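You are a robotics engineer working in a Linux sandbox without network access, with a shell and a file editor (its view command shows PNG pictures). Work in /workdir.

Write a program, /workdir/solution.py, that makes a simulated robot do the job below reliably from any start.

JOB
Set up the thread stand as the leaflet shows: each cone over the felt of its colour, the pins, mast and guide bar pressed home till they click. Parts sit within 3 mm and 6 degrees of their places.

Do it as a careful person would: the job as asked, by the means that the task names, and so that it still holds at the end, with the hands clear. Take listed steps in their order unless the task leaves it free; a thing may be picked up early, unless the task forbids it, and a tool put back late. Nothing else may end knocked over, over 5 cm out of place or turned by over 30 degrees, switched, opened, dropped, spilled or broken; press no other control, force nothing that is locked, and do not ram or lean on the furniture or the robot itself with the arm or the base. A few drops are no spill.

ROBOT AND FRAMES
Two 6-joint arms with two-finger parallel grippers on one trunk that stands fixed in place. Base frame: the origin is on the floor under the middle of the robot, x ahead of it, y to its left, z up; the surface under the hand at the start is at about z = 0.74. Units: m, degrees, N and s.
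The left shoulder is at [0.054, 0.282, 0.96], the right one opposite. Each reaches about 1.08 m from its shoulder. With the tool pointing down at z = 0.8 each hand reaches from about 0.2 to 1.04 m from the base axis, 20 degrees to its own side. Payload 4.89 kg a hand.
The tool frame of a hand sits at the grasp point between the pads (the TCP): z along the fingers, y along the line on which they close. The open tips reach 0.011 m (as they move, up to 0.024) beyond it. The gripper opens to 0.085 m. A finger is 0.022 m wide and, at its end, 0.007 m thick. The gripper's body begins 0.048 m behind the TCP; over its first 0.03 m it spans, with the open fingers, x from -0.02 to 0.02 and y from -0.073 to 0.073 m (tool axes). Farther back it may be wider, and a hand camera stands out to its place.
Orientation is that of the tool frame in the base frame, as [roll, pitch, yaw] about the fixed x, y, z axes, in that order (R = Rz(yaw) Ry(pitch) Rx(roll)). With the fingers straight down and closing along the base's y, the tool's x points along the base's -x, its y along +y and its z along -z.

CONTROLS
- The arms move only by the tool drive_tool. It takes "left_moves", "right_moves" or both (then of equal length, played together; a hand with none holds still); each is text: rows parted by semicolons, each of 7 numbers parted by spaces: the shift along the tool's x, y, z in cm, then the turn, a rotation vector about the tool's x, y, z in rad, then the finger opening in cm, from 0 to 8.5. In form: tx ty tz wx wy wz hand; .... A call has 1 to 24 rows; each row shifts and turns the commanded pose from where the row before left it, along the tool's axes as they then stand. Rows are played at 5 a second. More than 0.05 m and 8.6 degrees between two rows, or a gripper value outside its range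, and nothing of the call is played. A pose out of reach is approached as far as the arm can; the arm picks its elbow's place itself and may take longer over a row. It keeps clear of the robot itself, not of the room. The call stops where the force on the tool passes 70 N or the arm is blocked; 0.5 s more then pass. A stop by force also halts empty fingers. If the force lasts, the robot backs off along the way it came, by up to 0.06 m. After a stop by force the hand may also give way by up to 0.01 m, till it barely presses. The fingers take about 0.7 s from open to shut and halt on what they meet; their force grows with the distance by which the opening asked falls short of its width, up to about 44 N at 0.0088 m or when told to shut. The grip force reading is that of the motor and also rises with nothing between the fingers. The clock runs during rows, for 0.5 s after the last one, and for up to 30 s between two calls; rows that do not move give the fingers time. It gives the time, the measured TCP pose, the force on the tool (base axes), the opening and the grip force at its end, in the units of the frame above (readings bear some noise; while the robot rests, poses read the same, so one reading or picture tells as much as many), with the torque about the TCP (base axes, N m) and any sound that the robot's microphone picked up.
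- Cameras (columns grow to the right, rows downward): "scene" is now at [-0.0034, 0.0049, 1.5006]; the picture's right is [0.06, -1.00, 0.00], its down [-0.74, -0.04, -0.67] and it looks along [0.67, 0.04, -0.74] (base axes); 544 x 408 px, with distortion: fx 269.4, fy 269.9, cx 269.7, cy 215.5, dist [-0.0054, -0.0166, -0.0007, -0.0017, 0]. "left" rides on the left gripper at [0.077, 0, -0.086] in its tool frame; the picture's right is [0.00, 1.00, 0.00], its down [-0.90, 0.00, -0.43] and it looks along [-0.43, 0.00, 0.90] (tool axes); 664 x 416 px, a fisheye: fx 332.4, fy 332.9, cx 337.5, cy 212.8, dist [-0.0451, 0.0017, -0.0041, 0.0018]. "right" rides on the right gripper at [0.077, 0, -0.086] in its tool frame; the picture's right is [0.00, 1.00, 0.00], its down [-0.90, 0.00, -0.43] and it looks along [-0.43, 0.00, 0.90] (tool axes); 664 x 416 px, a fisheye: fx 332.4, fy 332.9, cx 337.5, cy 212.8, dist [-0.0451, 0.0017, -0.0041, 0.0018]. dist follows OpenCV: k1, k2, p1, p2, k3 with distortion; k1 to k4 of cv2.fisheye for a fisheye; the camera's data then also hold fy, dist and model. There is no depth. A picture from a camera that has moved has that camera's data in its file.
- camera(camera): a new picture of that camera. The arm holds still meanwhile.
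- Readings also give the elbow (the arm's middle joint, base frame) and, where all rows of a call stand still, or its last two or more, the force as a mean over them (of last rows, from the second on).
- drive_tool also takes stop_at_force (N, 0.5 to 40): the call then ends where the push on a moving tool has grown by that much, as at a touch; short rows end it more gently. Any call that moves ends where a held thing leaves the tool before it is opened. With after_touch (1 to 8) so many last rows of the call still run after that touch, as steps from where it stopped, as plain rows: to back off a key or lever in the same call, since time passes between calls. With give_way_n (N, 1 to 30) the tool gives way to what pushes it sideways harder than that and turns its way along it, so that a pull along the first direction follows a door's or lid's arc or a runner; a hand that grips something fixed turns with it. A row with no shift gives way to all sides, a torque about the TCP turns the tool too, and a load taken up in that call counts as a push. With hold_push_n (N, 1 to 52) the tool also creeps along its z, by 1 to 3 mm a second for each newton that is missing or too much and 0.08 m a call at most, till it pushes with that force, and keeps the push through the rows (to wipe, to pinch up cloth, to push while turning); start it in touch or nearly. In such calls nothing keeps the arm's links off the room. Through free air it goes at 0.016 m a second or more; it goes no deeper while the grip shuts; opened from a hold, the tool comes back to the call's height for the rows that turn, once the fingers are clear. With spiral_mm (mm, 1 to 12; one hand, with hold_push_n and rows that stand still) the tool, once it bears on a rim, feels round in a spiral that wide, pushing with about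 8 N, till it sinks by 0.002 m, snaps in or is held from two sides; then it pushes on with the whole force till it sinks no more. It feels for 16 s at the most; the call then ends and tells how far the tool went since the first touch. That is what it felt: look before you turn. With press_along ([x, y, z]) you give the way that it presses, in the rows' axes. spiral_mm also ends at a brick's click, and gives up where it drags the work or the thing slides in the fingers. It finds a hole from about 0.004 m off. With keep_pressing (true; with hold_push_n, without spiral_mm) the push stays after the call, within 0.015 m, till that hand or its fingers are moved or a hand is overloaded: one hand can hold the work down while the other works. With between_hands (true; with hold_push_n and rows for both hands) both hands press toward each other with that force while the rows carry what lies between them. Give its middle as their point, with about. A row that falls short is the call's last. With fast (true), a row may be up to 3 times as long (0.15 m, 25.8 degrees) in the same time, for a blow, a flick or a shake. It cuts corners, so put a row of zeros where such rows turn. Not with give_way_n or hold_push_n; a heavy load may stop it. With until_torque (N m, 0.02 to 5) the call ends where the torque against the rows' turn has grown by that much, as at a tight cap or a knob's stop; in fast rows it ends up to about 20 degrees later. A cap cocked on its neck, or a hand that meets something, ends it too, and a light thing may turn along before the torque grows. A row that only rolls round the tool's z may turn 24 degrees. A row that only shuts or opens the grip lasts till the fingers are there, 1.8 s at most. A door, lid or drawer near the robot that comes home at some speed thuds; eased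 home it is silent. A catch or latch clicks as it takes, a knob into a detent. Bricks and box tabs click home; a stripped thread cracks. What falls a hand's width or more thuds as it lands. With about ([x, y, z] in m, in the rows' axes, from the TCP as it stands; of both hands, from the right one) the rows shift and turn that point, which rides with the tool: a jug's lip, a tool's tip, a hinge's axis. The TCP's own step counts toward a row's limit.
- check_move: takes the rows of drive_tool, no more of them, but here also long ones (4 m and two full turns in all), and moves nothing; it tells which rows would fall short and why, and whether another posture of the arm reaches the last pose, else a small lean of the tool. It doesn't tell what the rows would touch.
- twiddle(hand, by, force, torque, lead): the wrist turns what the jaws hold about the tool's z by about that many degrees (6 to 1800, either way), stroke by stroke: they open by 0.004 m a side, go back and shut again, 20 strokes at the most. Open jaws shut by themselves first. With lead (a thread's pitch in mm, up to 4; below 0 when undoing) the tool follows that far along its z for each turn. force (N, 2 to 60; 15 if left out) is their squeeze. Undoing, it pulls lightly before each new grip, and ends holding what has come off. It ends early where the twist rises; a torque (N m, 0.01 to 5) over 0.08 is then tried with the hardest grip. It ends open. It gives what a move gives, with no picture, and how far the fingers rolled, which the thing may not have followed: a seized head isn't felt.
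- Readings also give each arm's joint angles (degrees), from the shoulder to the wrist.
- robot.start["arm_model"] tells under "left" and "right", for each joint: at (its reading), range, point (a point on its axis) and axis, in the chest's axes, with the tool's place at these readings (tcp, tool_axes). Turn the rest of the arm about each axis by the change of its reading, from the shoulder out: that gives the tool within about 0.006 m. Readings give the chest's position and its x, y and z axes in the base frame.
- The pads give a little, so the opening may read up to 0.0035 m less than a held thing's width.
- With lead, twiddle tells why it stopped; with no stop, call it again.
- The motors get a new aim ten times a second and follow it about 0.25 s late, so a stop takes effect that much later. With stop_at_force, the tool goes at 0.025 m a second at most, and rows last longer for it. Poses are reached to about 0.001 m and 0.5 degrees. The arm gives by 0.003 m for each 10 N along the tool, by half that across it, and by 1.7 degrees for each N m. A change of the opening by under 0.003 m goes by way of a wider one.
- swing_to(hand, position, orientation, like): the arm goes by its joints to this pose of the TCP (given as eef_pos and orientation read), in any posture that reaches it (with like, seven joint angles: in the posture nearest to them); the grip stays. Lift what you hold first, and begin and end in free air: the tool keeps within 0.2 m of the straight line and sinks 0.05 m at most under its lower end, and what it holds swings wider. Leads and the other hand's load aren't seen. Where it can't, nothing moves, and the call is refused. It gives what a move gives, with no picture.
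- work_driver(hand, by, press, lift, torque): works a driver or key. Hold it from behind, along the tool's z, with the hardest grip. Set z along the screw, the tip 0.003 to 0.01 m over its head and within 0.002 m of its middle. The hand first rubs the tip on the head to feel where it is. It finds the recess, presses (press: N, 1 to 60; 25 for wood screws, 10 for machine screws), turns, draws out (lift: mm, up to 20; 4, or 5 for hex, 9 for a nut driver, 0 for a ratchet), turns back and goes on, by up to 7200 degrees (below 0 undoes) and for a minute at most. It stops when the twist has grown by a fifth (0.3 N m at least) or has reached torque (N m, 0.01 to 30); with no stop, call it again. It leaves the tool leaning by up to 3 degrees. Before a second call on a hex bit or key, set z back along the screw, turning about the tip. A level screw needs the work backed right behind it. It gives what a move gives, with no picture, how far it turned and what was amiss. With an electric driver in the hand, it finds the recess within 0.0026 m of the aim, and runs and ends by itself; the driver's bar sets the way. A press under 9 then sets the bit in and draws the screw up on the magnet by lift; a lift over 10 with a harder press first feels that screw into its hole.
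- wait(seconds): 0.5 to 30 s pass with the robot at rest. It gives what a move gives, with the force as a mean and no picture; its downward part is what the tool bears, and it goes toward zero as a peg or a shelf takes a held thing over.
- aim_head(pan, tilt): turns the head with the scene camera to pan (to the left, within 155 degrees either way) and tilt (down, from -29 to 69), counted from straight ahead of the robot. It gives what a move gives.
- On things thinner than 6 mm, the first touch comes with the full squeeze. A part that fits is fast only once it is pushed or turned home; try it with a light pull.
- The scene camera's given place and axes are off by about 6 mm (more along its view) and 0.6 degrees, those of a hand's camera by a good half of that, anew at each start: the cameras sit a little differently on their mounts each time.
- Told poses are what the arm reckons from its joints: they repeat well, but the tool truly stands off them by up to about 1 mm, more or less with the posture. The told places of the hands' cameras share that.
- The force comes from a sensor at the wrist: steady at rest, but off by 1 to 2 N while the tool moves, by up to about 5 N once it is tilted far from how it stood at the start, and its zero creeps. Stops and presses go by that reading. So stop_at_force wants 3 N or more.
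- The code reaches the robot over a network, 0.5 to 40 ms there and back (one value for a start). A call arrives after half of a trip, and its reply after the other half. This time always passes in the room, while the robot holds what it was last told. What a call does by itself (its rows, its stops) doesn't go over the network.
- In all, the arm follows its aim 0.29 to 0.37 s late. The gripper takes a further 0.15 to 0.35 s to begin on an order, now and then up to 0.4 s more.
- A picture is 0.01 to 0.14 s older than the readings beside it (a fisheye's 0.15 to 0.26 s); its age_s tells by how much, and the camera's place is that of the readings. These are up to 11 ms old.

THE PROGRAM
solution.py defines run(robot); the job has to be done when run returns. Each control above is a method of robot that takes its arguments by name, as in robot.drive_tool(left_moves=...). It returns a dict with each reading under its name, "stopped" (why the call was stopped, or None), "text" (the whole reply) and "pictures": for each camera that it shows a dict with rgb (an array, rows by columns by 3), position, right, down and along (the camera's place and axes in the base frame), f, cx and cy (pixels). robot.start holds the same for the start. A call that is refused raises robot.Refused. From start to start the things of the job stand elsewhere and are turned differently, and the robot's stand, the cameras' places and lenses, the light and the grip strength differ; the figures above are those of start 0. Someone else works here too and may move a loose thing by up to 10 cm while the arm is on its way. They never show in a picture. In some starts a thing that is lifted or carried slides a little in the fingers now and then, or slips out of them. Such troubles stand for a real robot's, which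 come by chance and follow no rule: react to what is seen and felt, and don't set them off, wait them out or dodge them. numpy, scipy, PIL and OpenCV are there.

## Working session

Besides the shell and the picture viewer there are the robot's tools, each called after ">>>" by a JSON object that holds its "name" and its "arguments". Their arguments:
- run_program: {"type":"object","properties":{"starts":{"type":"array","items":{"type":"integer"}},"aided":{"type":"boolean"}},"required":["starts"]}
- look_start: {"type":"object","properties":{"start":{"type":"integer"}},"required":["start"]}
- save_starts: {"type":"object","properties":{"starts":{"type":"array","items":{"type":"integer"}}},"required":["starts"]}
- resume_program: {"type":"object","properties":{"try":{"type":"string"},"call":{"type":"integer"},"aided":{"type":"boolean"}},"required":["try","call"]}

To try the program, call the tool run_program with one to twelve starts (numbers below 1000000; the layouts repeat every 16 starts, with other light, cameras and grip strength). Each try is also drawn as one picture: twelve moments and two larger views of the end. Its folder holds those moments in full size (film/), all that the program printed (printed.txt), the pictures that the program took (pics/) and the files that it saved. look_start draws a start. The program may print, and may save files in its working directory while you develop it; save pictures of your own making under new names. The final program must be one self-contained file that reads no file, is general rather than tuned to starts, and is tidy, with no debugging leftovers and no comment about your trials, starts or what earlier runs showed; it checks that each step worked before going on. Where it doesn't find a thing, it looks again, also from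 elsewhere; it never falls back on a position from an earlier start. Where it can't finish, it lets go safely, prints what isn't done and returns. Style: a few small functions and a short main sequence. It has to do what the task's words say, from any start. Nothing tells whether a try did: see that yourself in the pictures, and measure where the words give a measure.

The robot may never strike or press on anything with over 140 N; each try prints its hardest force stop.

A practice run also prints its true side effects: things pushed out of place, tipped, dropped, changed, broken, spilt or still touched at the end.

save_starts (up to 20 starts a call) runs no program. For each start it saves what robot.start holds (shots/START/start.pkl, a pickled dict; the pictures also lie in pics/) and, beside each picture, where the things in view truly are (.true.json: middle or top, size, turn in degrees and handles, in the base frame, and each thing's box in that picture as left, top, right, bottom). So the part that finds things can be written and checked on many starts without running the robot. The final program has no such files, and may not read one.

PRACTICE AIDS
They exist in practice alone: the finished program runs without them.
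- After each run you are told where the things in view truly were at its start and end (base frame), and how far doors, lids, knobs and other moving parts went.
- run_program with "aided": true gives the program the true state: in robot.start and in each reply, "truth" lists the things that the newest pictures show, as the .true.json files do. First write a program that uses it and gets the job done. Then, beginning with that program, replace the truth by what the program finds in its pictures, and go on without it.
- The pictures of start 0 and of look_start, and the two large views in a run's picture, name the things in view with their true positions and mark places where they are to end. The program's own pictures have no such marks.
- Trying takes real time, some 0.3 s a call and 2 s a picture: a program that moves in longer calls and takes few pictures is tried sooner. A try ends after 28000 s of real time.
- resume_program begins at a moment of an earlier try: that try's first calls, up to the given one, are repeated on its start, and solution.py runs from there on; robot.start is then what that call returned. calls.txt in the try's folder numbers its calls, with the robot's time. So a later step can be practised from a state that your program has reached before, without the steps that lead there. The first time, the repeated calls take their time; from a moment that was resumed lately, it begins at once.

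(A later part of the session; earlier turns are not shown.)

```bash
cd /workdir && cat src/e_work.py
```

```text
# ---------------------------------------------------------------- choosing grasps

@dataclass
class Way:
    """How a kind of part is handled (metres)."""
    stroke: float    # from first meeting its socket or pin to home
    tips: float      # height of the fingertips on it when it stands
    width: float     # its width between the pads there
    waist: float     # where on its axis it is best taken when it has fallen over
    girth: float     # its width there
    turns: int       # in how many turns about its axis it looks the same
    clicks: bool = False
    slides: float = 0    # the last stretch it goes by itself, where the pin would meet the palm
    shifts: tuple = (0,)    # other waists, along its length


WAYS = {"pin": Way(0.012, 0.066, 0.008, 0.04, 0.008, 24, True, shifts=(0, 0.025, 0.05)),
        "holder": Way(0.0905, 0.007, 0.025, 0.0015, 0.048, 24, slides=0.017),
        "cone": Way(0.0875, 0.032, 0.045, 0.045, 0.044, 24),
        "cap": Way(0.0195, 0.0045, 0.017, 0.0015, 0.032, 24),
        "mast": Way(0.012, 0.105, 0.012, 0.1, 0.012, 2, True, shifts=(0, 0.025, -0.03, -0.06)),
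        "bar": Way(0.0115, 0.003, 0.018, 0.008, 0.016, 2, True, shifts=(0, -0.045, 0.045, -0.09, 0.09))}
NO_WAY = 100


def way_of(kind):
    return WAYS[family(kind)]


def spins(count):
    return np.arange(count) * 360 / count


@dataclass
class Grasp:
    """A way to take a part: the tool's pose in the part's frame, and what speaks against it."""
    arm: Arm
    hold: np.ndarray
    width: float
    opening: float
    cost: float = 0


def strain(arm, tool, rise, opening, cloud):
    """How awkward it is for a hand to be at a pose and to rise from it."""
    poses = [tool, raised(tool, rise)]
    spare = min(arm.posture(pose)[0] for pose in poses)
    if spare < 0:
        return NO_WAY
    gap = min(arm.clearance(pose, opening, cloud) for pose in poses)
    return (abs(arm.posture(tool)[1]) / 120 + 2 * ramp(spare, 0.015, 0)
            + 8 * ramp(gap, 0.025, 0) ** 2 + NO_WAY * (gap < 0.003))


def finger_room(world, tool, *openings):
    """How far the fingers stay over the table, the base and the block."""
    corners = np.vstack([box_corners(hand_boxes(opening)[3:]) for opening in openings])
    return world.headroom(apply(tool, corners.reshape(-1, 3)))


def workable(world, part, holds, width, opening):
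    """The grasps that either hand can make of these (hold, cost) pairs, the easiest first."""
    cloud = world.cloud(but=[part])
    grasps = [Grasp(arm, hold, width, opening,
                    cost + strain(arm, part.pose @ hold, 0.06, opening, cloud))
              for hold, cost in holds if finger_room(world, part.pose @ hold, opening) > 0
              for arm in world.arms]
    return sorted((grasp for grasp in grasps if grasp.cost < NO_WAY), key=lambda grasp: grasp.cost)


def standing_grasps(world, part, lean):
    """Grasps from above, leaning about the line on which the fingers close."""
    way, slant = way_of(part.kind), np.radians(lean)
    aside = min(0.012 * np.sin(slant), 0.006)
    height = way.tips + 0.005 * np.cos(slant) + (0.011 - aside) * np.sin(slant)
    hold = (frame((0, 0, height)) @ turn("y", -lean) @ FINGERS_DOWN
            @ frame((-aside, 0, 0.005 - fingertip(way.width))))
    holds = [(turn("z", spin) @ hold, lean / 5)
             for spin in spins(4 if part.kind == "mast" else way.turns)]
    grasps = workable(world, part, holds, way.width, way.width + 0.026)
    easiest = {grasp.arm: grasp for grasp in reversed(grasps)}
    return grasps if way.turns == 2 else list(easiest.values())


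def hinges(part):
    """Headings of the level axes about which a part can be turned upright."""
    if abs(part.pose[2, 2]) < 0.9:
        return [hinge_of(part.pose)]
    return yaw_of(part.pose) + spins(min(way_of(part.kind).turns, 6))


def lying_grasps(world, part, hinge, tips=(0,)):
    """Grasps of a part however it lies, closing along its hinge (a bar: across it)."""
    way, holds = way_of(part.kind), []
    depth, opening, lengthwise, leans = 0.005, way.girth + 0.026, UP, range(-40, 61, 10)
    if part.kind == "bar":
        depth = 0.005 if tilt_of(part.pose) < 15 else 0.001
        opening, lengthwise, leans = way.girth + 0.014, np.eye(3)[0], range(-30, 31, 15)
        hinge += 90
    for shift, lean, tip, heading in product(way.shifts, leans, tips, (90, 270)):
        waist = apply(part.pose, UP * way.waist + lengthwise * shift)
        tool = (frame(waist) @ turn("z", hinge) @ turn("x", lean) @ turn("y", tip)
                @ turn("z", heading) @ FINGERS_DOWN @ frame((0, 0, depth - fingertip(way.girth))))
        rise = max(0.003 - finger_room(world, tool, way.girth, opening), 0)
        cost = (abs(lean - 30 * (part.kind in RODS)) / 30 + abs(tip) / 4 + 30 * abs(shift)
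                + 5 * ramp(rise, 0.008, 0.014))
        under = waist[2] - box_bottoms(tool, hand_boxes(way.girth)[3:]).min()
        if rise < (under - 0.0015 if part.kind in RODS else 0.014):
            holds.append((inv(part.pose) @ raised(tool, rise), cost))
    return workable(world, part, holds, way.girth, opening)


def best_placing(world, arm, part, seat, grip):
    """The easiest turn of the part on its seat: (strain, the seat turned so)."""
    way, options = way_of(part.kind), []
    under = [other for other in world.parts if other.carrier is world.base
             and np.linalg.norm((other.place - seat)[:2, 3]) < 0.01]
    cloud = world.cloud(but=[part] + under)
    for spin in spins(way.turns):
        goal = seat @ turn("z", spin)
        tool = world.base.pose @ goal @ inv(grip)
        along_row = abs(tool[:3, 1] @ world.base.pose[:3, 1])
        options.append((strain(arm, tool, way.stroke + 0.025, way.width + 0.026, cloud) + along_row,
                        goal))
    return min(options, key=lambda option: option[0])


def plan(world, part, seat):
    """The best grasp with which to take a part straight to its seat, or None."""
    if tilt_of(part.pose) < 15:
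        batches = (standing_grasps(world, part, lean) for lean in (0, 8, 16, 24, 30, 36))
    elif part.kind in RODS and lying_flat(part.kind, part.pose) is not None:
        part.place = lying_flat(part.kind, part.pose)
        batches = [lying_grasps(world, part, hinge_of(part.pose))]
    else:
        return None
    best, least = None, NO_WAY
    for grasps in batches:
        for grasp in grasps:
            if grasp.cost < least:
                cost = grasp.cost + best_placing(world, grasp.arm, part, seat, inv(grasp.hold))[0]
                best, least = min((best, least), (grasp, cost), key=lambda option: option[1])
        if least < 3:
            break
    if best: log(f"plan {part.kind}: {best.arm.name} cost {least:.1f} lean {180 - tilt_of(best.hold):.0f} roll {best.arm.posture(part.pose @ best.hold)[1]:.0f}")  #D
    return best


def best_spot(world, part, grasp, attitude):
    """The tool's pose that puts a part down on a free place, tilted as given, or None."""
    arm, cloud = grasp.arm, world.cloud(but=[part])
    others = cKDTree(cloud[:, :2])
    spots = np.array([(x, y * arm.side) for x in np.arange(0.54, 0.83, 0.04)
                      for y in np.arange(-0.1, 0.39, 0.04)])
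    room = (np.minimum(others.query(spots)[0], 0.13)
            - 0.15 * np.linalg.norm(spots - (0.6, 0.2 * arm.side), axis=1))
    corners, middle = apply(attitude, CORNERS[part.kind]), apply(attitude, MIDDLES[part.kind])
    fingers = box_bottoms(attitude @ grasp.hold, hand_boxes(grasp.width)[3:])
    centred = shifted(attitude, (*-middle[:2], -min(corners[:, 2].min(), fingers.min())))
    options = []
    for spot in spots[np.argsort(-room)[:12:3]]:
        for yaw in spins(12):
            pose = frame((*spot, TABLE + 0.001)) @ turn("z", yaw) @ centred
            cost = strain(arm, pose @ grasp.hold, 0.06, min(grasp.width + 0.02, grasp.opening), cloud)
            if cost < NO_WAY:
                gap = others.query(apply(pose, CORNERS[part.kind])[:, :2])[0].min()
                options.append((cost + pose[0, 2] + 8 * ramp(gap, 0.06, 0) ** 2, pose @ grasp.hold))
    return min(options, key=lambda option: option[0], default=(NO_WAY, None))[1]


def turned(part, hinge, tilt):
    """A part's attitude with the hinge along x, turned toward upright till it has that tilt."""
    by = tilt - tilt_of(part.pose)
    return turn("x", by if part.kind in RODS else min(by, 0)) @ turn("z", -hinge) @ part.pose


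def plan_turnover(world, part):
    """How to put a part down as nearly upright as can be: (grasp, the tool's pose then)."""
    tilt = tilt_of(part.pose)  #D
    grasps = [(hinge, grasp) for hinge in hinges(part)
              for grasp in lying_grasps(world, part, hinge, (0, -7, 7))]
    shorts = (0,) if part.kind in RODS else (38,) if part.kind == "bar" else (0, 10, 20, 30)
    for rest in TILTS[family(part.kind)]:
        options = [(grasp.cost + short / 5, grasp, turned(part, hinge, rest + short))
                   for short in shorts for hinge, grasp in grasps]
        options = [option for option in options if (option[2] @ option[1].hold)[2, 2] < -0.5]
        for cost, grasp, attitude in sorted(options, key=lambda option: option[0])[:20]:
            tool = best_spot(world, part, grasp, attitude)
            if tool is not None:
                log(f"turnover {part.kind}: {grasp.arm.name} cost {cost:.1f} tilt {tilt:.0f}->{tilt_of(tool @ inv(grasp.hold)):.0f} leans {180 - tilt_of(part.pose @ grasp.hold):.0f} {180 - tilt_of(tool):.0f} rolls {grasp.arm.posture(part.pose @ grasp.hold)[1]:.0f} {grasp.arm.posture(tool)[1]:.0f}", tool[:3, 3])  #D
                return grasp, tool
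    part.lose()
    raise Trouble(f"no hand can get at the {part.kind}")


# ---------------------------------------------------------------- taking and putting down

def measure_part(world, view, part):
    """Update the place of a part from a close picture; False if it isn't there."""
    layers, pose = LOOKS[part.kind], part.pose
    if not part.carrier:
        pose = match([view], layers, pose, MIDDLES[part.kind], 0.022)[1]
    spin = 4 if part.kind == "bar" else 0.05
    pose, share = refine([view], layers, pose, (3, 3, 0.3, 0.05, 0.05, spin),
                         (5, 3, 3) if part.carrier else (10, 6, 3, 3))
    log_thing("measured", part, share, pose)  #D
    if share > 0.45:
        part.place = inv(part.carrier.pose) @ pose if part.carrier else pose
    return share > 0.45


def approach(world, part, grasp, rise):
    """Bring the open hand over a part and look at it; True if it is where it was expected."""
    arm, expected, carrier = grasp.arm, part.pose, part.carrier
    arm.opening = grasp.opening
    world.go(arm, raised(expected @ grasp.hold, rise))
    just_studied = part.last is not None and not carrier
    if tilt_of(expected) > 15 or measure_part(world, arm.look(), part) or just_studied:
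        return apart(part.pose, expected) < 0.012
    if carrier:
        locate(world, carrier)
    if apart(part.pose, expected) < 0.002:
        part.lose()
    return False


def take(world, part, grasp):
    """Take a part and lift it clear; False if it has moved in the meantime."""
    arm = grasp.arm
    top = apply(part.pose, CORNERS[part.kind])[:, 2].max()
    rise = top + 0.025 - box_bottoms(part.pose @ grasp.hold, hand_boxes(grasp.opening)).min()
    if not approach(world, part, grasp, rise):
        return False
    tool = part.pose @ grasp.hold
    arm.move([raised(tool, rise - 0.02)], 0.015)
    deeper = 0.0025 if part.kind in RODS and tilt_of(part.pose) > 15 else 0
    if arm.drive([raised(tool, -deeper)], 0.008, stop_at_force=6):
        log("   touched", ((arm.pose - tool)[:3, 3] * 1000).round(1), arm.force, f"lean {180 - tilt_of(tool):.0f}")  #D
        arm.move([raised(arm.pose, 0.001)])
    blocked = apart(arm.pose, tool) > 0.006
    if not blocked:
        arm.set_fingers(0)
    arm.grip = inv(arm.pose) @ part.pose
    log_grip("shut", arm, part)  #D
    part.lose()
    if blocked or abs(arm.gap - grasp.width) > 0.007:
        arm.set_fingers(grasp.opening)
        arm.drive([raised(arm.pose, rise)])
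        raise Trouble(f"the fingers did not get the {part.kind}")
    arm.part = part
    arm.move([raised(arm.pose, 0.016)], 0.006)
    arm.move([raised(arm.pose, 0.02)], 0.02)
    return True


def put_down(world, arm, tool):
    """Lower the held part to the table, let it go and draw the hand back.

    A bar is set down on one edge; the upper finger, kept close, rolls it over on its way back.
    """
    world.go(arm, raised(tool, 0.03))
    arm.drive([raised(tool, -0.004)], 0.006, stop_at_force=4)
    arm.opening = min(arm.gap + (0.005 if arm.forget().kind == "bar" else 0.02), 0.085)
    arm.drive([raised(arm.pose, 0.002)], still=4)
    back = shifted(arm.pose, -0.06 * arm.pose[:3, 2] * (1 - UP))
    arm.move([back, raised(back, 0.08)], 0.01)


def let_go(world, arm):
    """Put the held part down on a free place."""
    grasp = Grasp(arm, inv(arm.grip), arm.gap, 0.085)
    for tilt in (92, 75, 55, 25, 0) if arm.part.kind in RODS else (0, tilt_of(arm.pose @ arm.grip)):
        tool = best_spot(world, arm.part, grasp, turn("x", tilt))
        if tool is not None:
            return put_down(world, arm, tool)
    raise Trouble(f"there is no room for the {arm.part.kind}")


def fetch(world, kind, seat):
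    """Do the next thing toward having a part of that kind in a hand; gives that hand, or None."""
    part = min((part for part in world.parts if part.kind == kind and not part.home),
               key=lambda part: part.known)
    if not part.known:
        find(world, part.carrier or part)
    if not way_of(kind).clicks and tilt_of(part.pose) < 6:
        if apart(part.pose, world.base.pose @ seat) < 0.004:
            part.place, part.carrier, part.home = seat, world.base, True
            return None
    grasp = plan(world, part, seat)
    if grasp:
        return grasp.arm if take(world, part, grasp) else None
    grasp, tool = plan_turnover(world, part)
    if take(world, part, grasp):
        put_down(world, grasp.arm, tool)
    return None


# ---------------------------------------------------------------- fitting

POKES = sorted(((0.0015 * (i + j % 2 / 2), 0.0013 * j) for i in range(-4, 4) for j in range(-2, 3)),
               key=lambda poke: np.hypot(poke[0] / 1.3, poke[1]))[:31]
BESIDE = (0, 0.005)


def measure_grip(arm, view):
    """Update how the held part sits in the fingers; False if it can't be made out."""
    layers, held, rod = LOOKS[arm.part.kind], arm.pose @ arm.grip, arm.part.kind in RODS
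    pivot = arm.pose @ frame((0, 0, 0.012))
    pose, share = refine([view], layers, held, (1.5, 0.7, 0.5, 0.1, 0.4, 0.3), (6, 3, 3), pivot)
    log_grip(f"in hand {share:.2f}", arm, arm.part, pose)  #D
    if not rod and (share < 0.78 or apart(pose, held) > 0.003):
        slid = [raised(pivot @ turn("y", swing) @ inv(pivot) @ held, -slide)
                for swing in (0, -8, 8) for slide in np.arange(0, 0.025, 0.004)]
        fits = [refine([view], layers, start, (1.2, 0.7, 2, 0.3, 3, 0.3), (6, 3, 3), pivot)
                for start in slid]
        pose, share = max([(pose, share + 0.02)] + fits, key=lambda fit: fit[1])
        log_grip(f"  again {share:.2f}", arm, arm.part, pose)  #D
    if share > (0.65 if rod else 0.45):
        arm.grip = inv(arm.pose) @ pose
    view.hide(placed(arm.pose @ arm.grip, layers))
    return rod or share > 0.45


def align(world, arm, seat):
    """Bring the held part over its seat, by a picture of both; gives the seat's pose, or None."""
    part = arm.part
    if not world.base.known:
        find(world, world.base)
    cost, spun = best_placing(world, arm, part, seat, arm.grip)
    if cost >= NO_WAY:
        return let_go(world, arm)
    world.go(arm, raised(world.base.pose @ spun @ inv(arm.grip), way_of(part.kind).stroke + 0.022))
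    view = arm.look()
    if not measure_grip(arm, view):
        return let_go(world, arm)
    base = measure_carrier(world, view, world.base)
    if base is None:
        return locate(world, world.base)
    off = np.linalg.norm((arm.pose @ arm.grip - base @ spun)[:2, 3])
    return base @ spun if off < 0.008 else None


def touch_down(arm, goal, poke, highest, lowest):
    """Lower the held part, a little off its seat, till it meets something; gives its height."""
    home = goal @ inv(arm.grip)
    start = shifted(home, np.array([*poke, highest]) @ [np.cross(UP, home[:3, 1]), home[:3, 1], UP])
    arm.move([raised(arm.aim, max((start - arm.aim)[2, 3], 0)), start], 0.015)
    arm.drive([raised(arm.aim, lowest - highest)], 0.005, stop_at_force=4)
    log_grip("lowered", arm, arm.part, goal=goal)  #D
    return (arm.pose - home)[2, 3]


def insert(arm, goal):
    """Lower the part onto its seat, feeling for the hole if need be; False if it won't go in.

    A part that clicks sinks only a little by itself, so the rim's height is felt first.
    """
    way = way_of(arm.part.kind)
    rim, arm.heard = way.stroke, ""
    if way.clicks:
        rim = touch_down(arm, goal, BESIDE, rim + 0.02, -0.008)
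    for poke in POKES:
        height = touch_down(arm, goal, poke, rim + 0.006, way.slides or rim - way.stroke - 0.008)
        if height < rim - (0.003 if way.clicks else 0.008):
            return True
        rim = max(rim - 0.0005, height)
    arm.move([raised(arm.pose, 0.02)], 0.01)
    return False


def press_home(arm):
    """Press the held part down till it clicks, or till the fingers slide on it."""
    start = arm.pose
    for force in (25, 35, 35):
        if "snap" not in arm.heard and apart(arm.pose, start) < 0.02:
            arm.drive([], still=8, hold_push_n=force, press_along=list(-arm.pose[2, :3]))
            log("pressed", arm.part.kind, arm.force, ((arm.pose - start)[:3, 3] * 1000).round(1), arm.heard)  #D


def release(world, arm, seat):
    """Let go of a fitted part, rise clear of it and see that it sits on its seat."""
    way = way_of(arm.part.kind)
    part = arm.forget()
    arm.set_fingers(way.width + 0.026)
    part.place, part.carrier = seat, world.base
    top = apply(part.pose, CORNERS[part.kind])[:, 2].max()
    top = max(top, part.pose[2, 3] + way.stroke)
    arm.move([raised(arm.pose, top + 0.025 + arm.overhang(arm.pose) - arm.pose[2, 3])], 0.02)
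    view = arm.look()
    measure_carrier(world, view, world.base)
    pose, share = refine([view], LOOKS[part.kind], part.pose, (2, 2, 1, 0.05, 0.05, 2), (5, 3, 3))
    log_thing("seated", part, share, pose)  #D
    if way.clicks:
        part.home = "snap" in arm.heard
        part.place = seat if part.home else raised(seat, way.stroke / 2)
    elif share > 0.45 and abs((pose - part.pose)[2, 3]) < 0.003:
        part.home = True
    else:
        part.lose()


def fit(world, kind, seat):
    """Go on with one step of the leaflet from wherever it stands; True once it is done."""
    arm = world.busy_arm() or fetch(world, kind, seat)
    goal = align(world, arm, seat) if arm else None
    if goal is not None:
        if not insert(arm, goal):
            let_go(world, arm)
            raise Trouble(f"the {kind} did not go in")
        if way_of(kind).clicks:
            press_home(arm)
        release(world, arm, seat)
    return any(part.home and part.place is seat for part in world.parts)


# ---------------------------------------------------------------- the job

def finish(world):
    """Put down what is still held and take the hands away."""
    if world.busy_arm():
        let_go(world, world.busy_arm())
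    world.park()
    return True


def persist(tries, action, *details):
    """Repeat an action till it tells that it is done; False if it never does."""
    for _ in range(tries):
        try:
            if action(*details):
                return True
        except Trouble as trouble:
            print(trouble)
            log("TROUBLE", trouble)  #D
    return False


def run(robot):
    robot = Logged(robot)  #D
    world, to_do = World(robot), list(SEATS)
    if persist(3, prepare, world):
        if DBG.get("experiment"): return DBG["experiment"](world)  #D
        while to_do and persist(14, fit, world, *to_do[0]):
            to_do.pop(0)
    persist(3, finish, world)
    log_all(world.overview())  #D
    print("not done: " + ", ".join(kind for kind, _ in to_do) if to_do else "the stand is set up")
```

```bash
cd /workdir && cat src/d_world.py
```

```text
# ---------------------------------------------------------------- the table and what is on it

LOOSE = ["bar"] + [colour + " cone" for colour in FELTS] + ["cap"] * 3 + ["holder"] * 3
TILTS = {"base": (0,), "block": (0,), "pin": (94.5, 106, 80), "mast": (90.65,), "bar": (0, 90, 180),
         "holder": (0, 112, 180), "cone": (0, 94, 180), "cap": (0, 123, 180)}
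LOOKOUTS = [np.array([x, y, TABLE]) for x in (0.45, 0.75) for y in (-0.38, 0, 0.38)]


@dataclass(eq=False)
class Thing:
    """A thing; its place is given on its carrier (base or block), if it has one."""
    kind: str
    place: np.ndarray = None
    carrier: "Thing" = None
    last: np.ndarray = None    # where it was lost
    home: bool = False

    @property
    def pose(self):
        return self.carrier.pose @ self.place if self.carrier else self.place

    @property
    def known(self):
        return self.place is not None and (not self.carrier or self.carrier.known)

    def layers(self):
        return placed(self.pose, LOOKS[self.kind])

    def lose(self):
        self.last, self.place, self.carrier = apply(self.pose, MIDDLES[self.kind]), None, None


def resting(kind, tilts=None):
    """The poses in which a thing may rest on the table, at the origin."""
    sizes, poses = np.ptp(CORNERS[kind], axis=0), []
    for tilt in tilts or TILTS[family(kind)]:
        if tilt % 180 == 0 and sizes[0] == sizes[1]:
            yaws = [0]
        else:
            yaws = range(0, 360, 5 if sizes.max() > 0.1 else 20)
        poses += [turn("z", yaw) @ turn("x", tilt) @ turn("z", spin)
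                  for yaw in yaws for spin in ((0, 90) if kind == "mast" else (0,))]
    return [on_table(kind, pose) for pose in poses]


def on_table(kind, pose):
    return raised(pose, TABLE - apply(pose, CORNERS[kind])[:, 2].min())


def hinge_of(pose):
    """The heading of the level axis about which a pose is tilted."""
    return np.degrees(np.arctan2(pose[0, 2], -pose[1, 2]))


def lying_flat(kind, pose):
    """The exact pose of a rod that lies on the bare table; None if it lies otherwise."""
    spin = 90 * (kind == "mast" and abs(pose[2, 0]) > 0.7)
    flat = turn("z", hinge_of(pose)) @ turn("x", TILTS[kind][0]) @ turn("z", spin)
    flat = on_table(kind, shifted(flat, apply(pose, MIDDLES[kind]) - apply(flat, MIDDLES[kind])))
    ends = [(0, 0, 0), 2 * MIDDLES[kind]]
    return flat if np.abs(apply(pose, ends) - apply(flat, ends)).max() < 0.007 else None


class World:
    """The robot and what it knows of the things."""

    def __init__(self, robot):
        self.robot = robot
        self.arms = [Arm(robot, "left"), Arm(robot, "right")]
        self.head_correction = np.eye(4)
        self.leaflet, self.base, self.block = Thing("leaflet"), Thing("base"), Thing("block")
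        self.parts = [Thing(kind) for kind in LOOSE]
        self.parts += [Thing(kind, place, self.block) for kind, place in RACK]

    def things(self, but=()):
        return [thing for thing in [self.leaflet, self.base, self.block] + self.parts
                if thing.known and thing not in but and thing.carrier not in but]

    def cloud(self, but=()):
        return np.vstack([apply(thing.pose, CORNERS[thing.kind]) for thing in self.things(but)])

    def headroom(self, points):
        """How far the points stay over the table, the base and the block."""
        heights = points[:, 2] - TABLE
        for carrier in (self.base, self.block):
            if carrier.known:
                size = CORNERS[carrier.kind].max(0)
                over = np.abs(apply(inv(carrier.pose), points)[:, :2]) < size[:2] - 0.002
                heights = heights - size[2] * over.all(1)
        return heights.min()

    def carried(self, carrier):
        """The layers of a thing with all that is on it, in its own frame."""
        layers = LOOKS[carrier.kind]
        for part in self.parts:
            if part.carrier is carrier:
                layers = layers + placed(part.place, LOOKS[part.kind])
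        return layers

    def busy_arm(self):
        return next((arm for arm in self.arms if arm.part), None)

    def arm_for(self, point):
        """The hand that looks at a point: the one that holds a part, or else the nearer one."""
        return self.busy_arm() or self.arms[int(point[1] < 0)]

    def go(self, arm, goal):
        """Move one hand, with the other one out of its way."""
        self.park(but=arm)
        arm.travel(goal, self.cloud())

    def park(self, but=None):
        for arm in self.arms:
            if arm is not but and apart(arm.pose, arm.rest) > 0.02:
                arm.travel(arm.rest, self.cloud())

    def overview(self):
        reply = self.robot.camera(camera="scene")
        view = View(reply["pictures"]["scene"], self.head_correction)
        log_view(None, reply, view)  #D
        return view

    def look_over(self, arm, point, heading, lowest):
        """A picture from the lowest clear pose over a point, drawn in till it is in reach."""
        cloud, bearing = self.cloud(), arm.bearing(point)
        for inward in np.arange(0, 0.4, 0.02):
            for height in np.arange(lowest, 1.1, 0.02):
                tool = (frame((*point[:2], height)) @ turn("z", bearing) @ frame((-inward, 0, 0))
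                        @ turn("z", heading) @ FINGERS_DOWN)
                gap = min(arm.clearance(tool, arm.opening, cloud), arm.load_clearance(tool, cloud))
                if arm.posture(tool)[0] > 0 and gap > 0.03:
                    self.go(arm, tool)
                    return arm.look()
        raise Trouble("there is no clear place to look from")

    def spot(self, view, thing, tilts=None):
        """Where a picture may show a thing, as (score, pose), best first; others are left out."""
        def allowed(point, margin):
            reach = min(np.linalg.norm(point[:2] - arm.axis[:2]) for arm in self.arms)
            if point[0] < 0.36 - margin or abs(point[1]) > 0.6 + margin or reach > 1.05 + margin:
                return False
            if thing.kind in RODS and np.linalg.norm(point - view.pose[:3, 3]) > 0.48 + margin:
                return False
            foot = view.project([*point[:2], TABLE])
            return margin > 0 or cv2.pointPolygonTest(sheet, tuple(foot), False) < 0

        corners = view.project(apply(self.leaflet.pose, CORNERS["leaflet"]))
        sheet = cv2.convexHull(np.float32(corners))
        hidden, colour = view.hidden.copy(), main_colour(thing.kind)
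        self.hide_others(view, thing)
        finds = search(view, self.carried(thing), resting(thing.kind, tilts), allowed, colour)
        view.hidden = hidden
        return finds

    def hide_others(self, view, thing, but=()):
        """Leave out of a picture the known parts, and what else has the colour of a thing."""
        colour = main_colour(thing.kind)
        for other in self.things(but=[thing, self.leaflet, *but]):
            view.hide([layer for layer in other.layers()
                       if layer[0] == colour or other in self.parts])
        if thing.kind in RODS:
            view.hide(placed(self.leaflet.pose @ frame((-0.012, 0, 0)), LOOKS["leaflet"]))
            for slab in filter(lambda slab: slab.known, (self.base, self.block)):
                layers = LOOKS[slab.kind]
                pose = refine([view], layers, slab.pose, (3, 3, 0.5, 0.05, 0.05, 1), (5, 3))[0]
                view.explain(pose, layers)


def main_colour(kind):
    """The colour by which a thing is picked out."""
    if kind in RODS:
        return "shiny"
    colours = [colour for colour, _ in LOOKS[kind] if colour]
    return colours[1] if kind == "base" or family(kind) == "cone" else colours[0]


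def find_leaflet(view):
    layers, slope = LOOKS["leaflet"], turn("y", LEAFLET_LEAN - 90)
    finds = [match([view], layers, frame((x, y, TABLE)) @ turn("z", yaw) @ slope, (0, 0, 0), 0.09)
             for x in (0.93, 1.05) for y in (-0.15, 0, 0.15) for yaw in range(-16, 17, 4)]
    pose = max(finds, key=lambda find: find[0])[1]
    return refine([view], layers, pose, (20, 20, 0.1, 0.05, 0.05, 5))[0]


def survey(world, view):
    """Place all the things that a picture of the whole table shows."""
    loose = [world.base, world.block] + [part for part in world.parts if not part.carrier]
    for thing in loose:
        thing.place = None
    world.leaflet.place = find_leaflet(view)
    for thing in loose:
        score, thing.place = (world.spot(view, thing, tilts=(0,)) + [(0, None)])[0]
        log_thing("survey", thing, score)  #D


def measure_carrier(world, view, thing, anywhere=False):
    """Fit the base or the block in a hand's picture; gives its pose there, or None."""
    marks = LOOKS[thing.kind]
    marks = marks + [(None, shape) for _, shape in world.carried(thing)[len(marks):]]
    pose, share = refine([view], marks, thing.pose, (4, 4, 0.7, 0.05, 0.05, 3), (4, 3, 3))
    if share < 0.7 and anywhere:
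        starts = [thing.pose] + [start for _, start in world.spot(view, thing)[:1]]
        pose, share = best_fit([view], marks, starts, (8, 8, 2, 0.05, 0.05, 4), (14, 8, 4, 3, 3))
    if share >= 0.6:
        thing.place = raised(pose, TABLE - pose[2, 3])
    log_thing("carrier", thing, share, pose)  #D
    return pose if share >= 0.6 else None


def inspect_carrier(world, thing, pose):
    """Measure the base or the block from high over a pose; True if it is found."""
    thing.place = pose
    for _ in range(3):
        point = thing.pose[:3, 3]
        arm = world.arm_for(point)
        crosswise = yaw_of(thing.pose) + 90 * (thing is world.base) - arm.bearing(point)
        view = world.look_over(arm, point, (crosswise + 90) % 180 - 90, 0.98)
        if measure_carrier(world, view, thing, anywhere=True) is None:
            break
        if np.linalg.norm(thing.pose[:3, 3] - point) < 0.03:
            return True
    thing.lose()
    return False


def sockets(world, kind, point):
    """The poses in which a part may sit on the base or in the block near a point."""
    poses = [carrier.pose @ place for carrier, places in ((world.base, SEATS), (world.block, RACK))
             for name, place in places if name == kind and carrier.known]
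    return [pose for pose in poses if np.linalg.norm(pose[:2, 3] - point[:2]) < 0.08]


def foot_first(views, pose):
    """The mast's pose, end over end if the other end has the thicker collar."""
    def collar(end):
        line = apply(raised(end, 0.004), np.outer(np.linspace(0.005, 0.025, 41), UP))
        widths = []
        for view in views:
            pixels = view.project(line)
            level = view.sample(view.rgb.mean(2), pixels)
            if not view.sample(view.hidden, pixels, 1).any():
                widths.append(ramp(level / np.percentile(level, 60), 0.75, 0.25).sum() / 2)
        log("collar", np.round(widths, 1))  #D
        return np.mean(widths or [5.2])

    return max(pose, pose @ frame(2 * MIDDLES["mast"]) @ turn("x", 180), key=collar)


def examine(world, part, point, views):
    """How well the pictures show a part near a point, and its pose."""
    poses = [shifted(pose, (point - apply(pose, MIDDLES[part.kind])) * (1 - UP))
             for pose in resting(part.kind)] + sockets(world, part.kind, point)
    under = [other for other in world.things() if other.carrier and other.kind != part.kind
             and np.linalg.norm(other.pose[:2, 3] - point[:2]) < 0.02]
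    for view in views:
        world.hide_others(view, part, but=under)
    merit, pose = recognise(views, part.kind, poses, world.headroom)
    log_thing(f"study tilt {tilt_of(pose):.0f}", part, merit, pose)  #D
    if tilt_of(pose) < 5:
        pose = frame(pose[:3, 3]) @ turn("z", yaw_of(pose))
    elif part.kind == "mast" and tilt_of(pose) > 60:
        pose = foot_first(views, pose)
    return merit, pose


def study(world, part, point):
    """Look at a point from three sides; gives how well the part shows there, and its pose."""
    arm = world.arm_for(point)
    arm.opening = 0.085
    tops = [apply(pose, CORNERS[part.kind])[:, 2].max() for pose in sockets(world, part.kind, point)]
    lowest = max([0.85] + tops) + 0.04
    views = [world.look_over(arm, point, heading, lowest) for heading in (-110, 0, 110)]
    log_study(world, part, point, None, None)  #D
    return examine(world, part, point, views)


def clues(world, thing):
    """Where a thing may be, picture by picture: over where it was lost, then all over the table."""
    def spotted(view):
        return [pose for _, pose in world.spot(view, thing)[:2]]

    near = LOOKOUTS[1] if thing.last is None else thing.last
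    for point in [near, None] + sorted(LOOKOUTS, key=lambda point: np.linalg.norm(point - near)):
        if point is None:
            world.park()
            yield spotted(world.overview())
        else:
            yield spotted(world.look_over(world.arm_for(point), point, 0, 1.0))


def find_part(world, part):
    """Study where a part was lost and where pictures hint at it; the longer, the less is asked."""
    studied = [] if part.last is None else [part.last]
    finds = [(0, None)] + [study(world, part, point) for point in studied]
    rounds = clues(world, part)
    for needed in (0.95, 0.8, 0.65, 0.6, 0.55, 0.5, 0.5, 0.5, 0.5):
        merit, pose = max(finds, key=lambda find: find[0])
        if merit > needed:
            part.place = pose
            return
        for pose in next(rounds, []):
            point = apply(pose, MIDDLES[part.kind])
            log_thing(f"spotted tilt {tilt_of(pose):.0f}", part, 0, pose)  #D
            if finds[-1][0] < 0.95 and all(np.linalg.norm((point - seen)[:2]) > 0.02 for seen in studied):
                studied.append(point)
                finds.append(study(world, part, point))


def find(world, thing):
    """Look for a thing whose place isn't known."""
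    if thing in world.parts:
        find_part(world, thing)
    else:
        any(inspect_carrier(world, thing, pose) for poses in clues(world, thing) for pose in poses)
    if not thing.known:
        raise Trouble(f"the {thing.kind} is nowhere to be seen")


def locate(world, carrier):
    """Measure the base or the block afresh, wherever it has got to."""
    if not (carrier.known and inspect_carrier(world, carrier, carrier.pose)):
        find(world, carrier)


def calibrate(world, arm):
    """Find how the hand's camera sits on its mount, from the base seen at several wrist turns."""
    layers, sights = LOOKS["base"], []
    for heading, lowest in ((0, 0.97), (-80, 0.87), (0, 0.87), (80, 0.87)):
        view = world.look_over(arm, world.base.pose[:3, 3], heading, lowest)
        if measure_carrier(world, view, world.base, anywhere=True) is None:
            raise Trouble("the base is not where it was")
        pose = refine([view], layers, world.base.pose, (4, 4, 4, 1, 1, 2), (4, 3, 3))[0]
        points, *edges = find_edges(view, placed(pose, layers), 3)
        sights.append((view, apply(inv(pose), points), *edges))

    def unpack(amounts):
        mount = frame(amounts[:3] * 0.003, amounts[3:6] * 0.006)
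        x, y, yaw = amounts[6:] * 0.05
        return mount, world.base.pose @ frame((x, y, 0), (0, 0, yaw))

    def misses(amounts):
        mount, base = unpack(amounts)
        rows = [amounts]
        for view, *edges, weights in sights:
            view.pose = view.told @ mount
            rows.append(edge_misses(view, base, *edges) * weights)
        return np.concatenate(rows)

    fit = least_squares(misses, np.zeros(9), loss="soft_l1", f_scale=0.5)
    log("calibration", arm.name, (fit.x[:3] * 3).round(2), np.degrees(fit.x[3:6] * 0.006).round(2), np.percentile(np.abs(fit.fun), [50, 80, 95]).round(2))  #D
    if np.percentile(np.abs(fit.fun), 80) > 1.0:
        raise Trouble("the base moved between the pictures")
    arm.correction, world.base.place = unpack(fit.x)


def correct_head(world, view):
    """Set the head camera's pose right by the base, whose place the hands have measured."""
    layers = LOOKS["base"]
    score, pose = match([view], layers, world.base.pose, (0, 0, 0), 0.045)
    seen = refine([view], layers, pose, (5, 5, 0.1, 0.05, 0.05, 1), (3, 2, 2))[0]
    rays = [p[:3, 3] - view.pose[:3, 3] for p in (seen, world.base.pose)]
    twist = np.cross(*[ray / np.linalg.norm(ray) for ray in rays])
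    if score > 0.4 and np.linalg.norm(twist) < 0.04:
        world.head_correction = world.head_correction @ frame(rotvec=twist @ view.pose[:3, :3])
        view.pose = view.told @ world.head_correction


def prepare(world):
    """Clear the view, find the things and calibrate the three cameras."""
    world.robot.aim_head(pan=0, tilt=46)
    for arm in world.arms:
        if apart(arm.pose, arm.rest) > 0.02:
            arm.move([raised(arm.pose, max(1.05 - arm.pose[2, 3], 0)), arm.rest])
    survey(world, world.overview())
    for carrier in (world.base, world.block):
        if not carrier.known:
            find(world, carrier)
    for arm in world.arms:
        calibrate(world, arm)
    world.park()
    view = world.overview()
    correct_head(world, view)
    survey(world, view)
    locate(world, world.block)
    for thing in [world.base] + world.parts:
        if not thing.known:
            find(world, thing)
    return True
```

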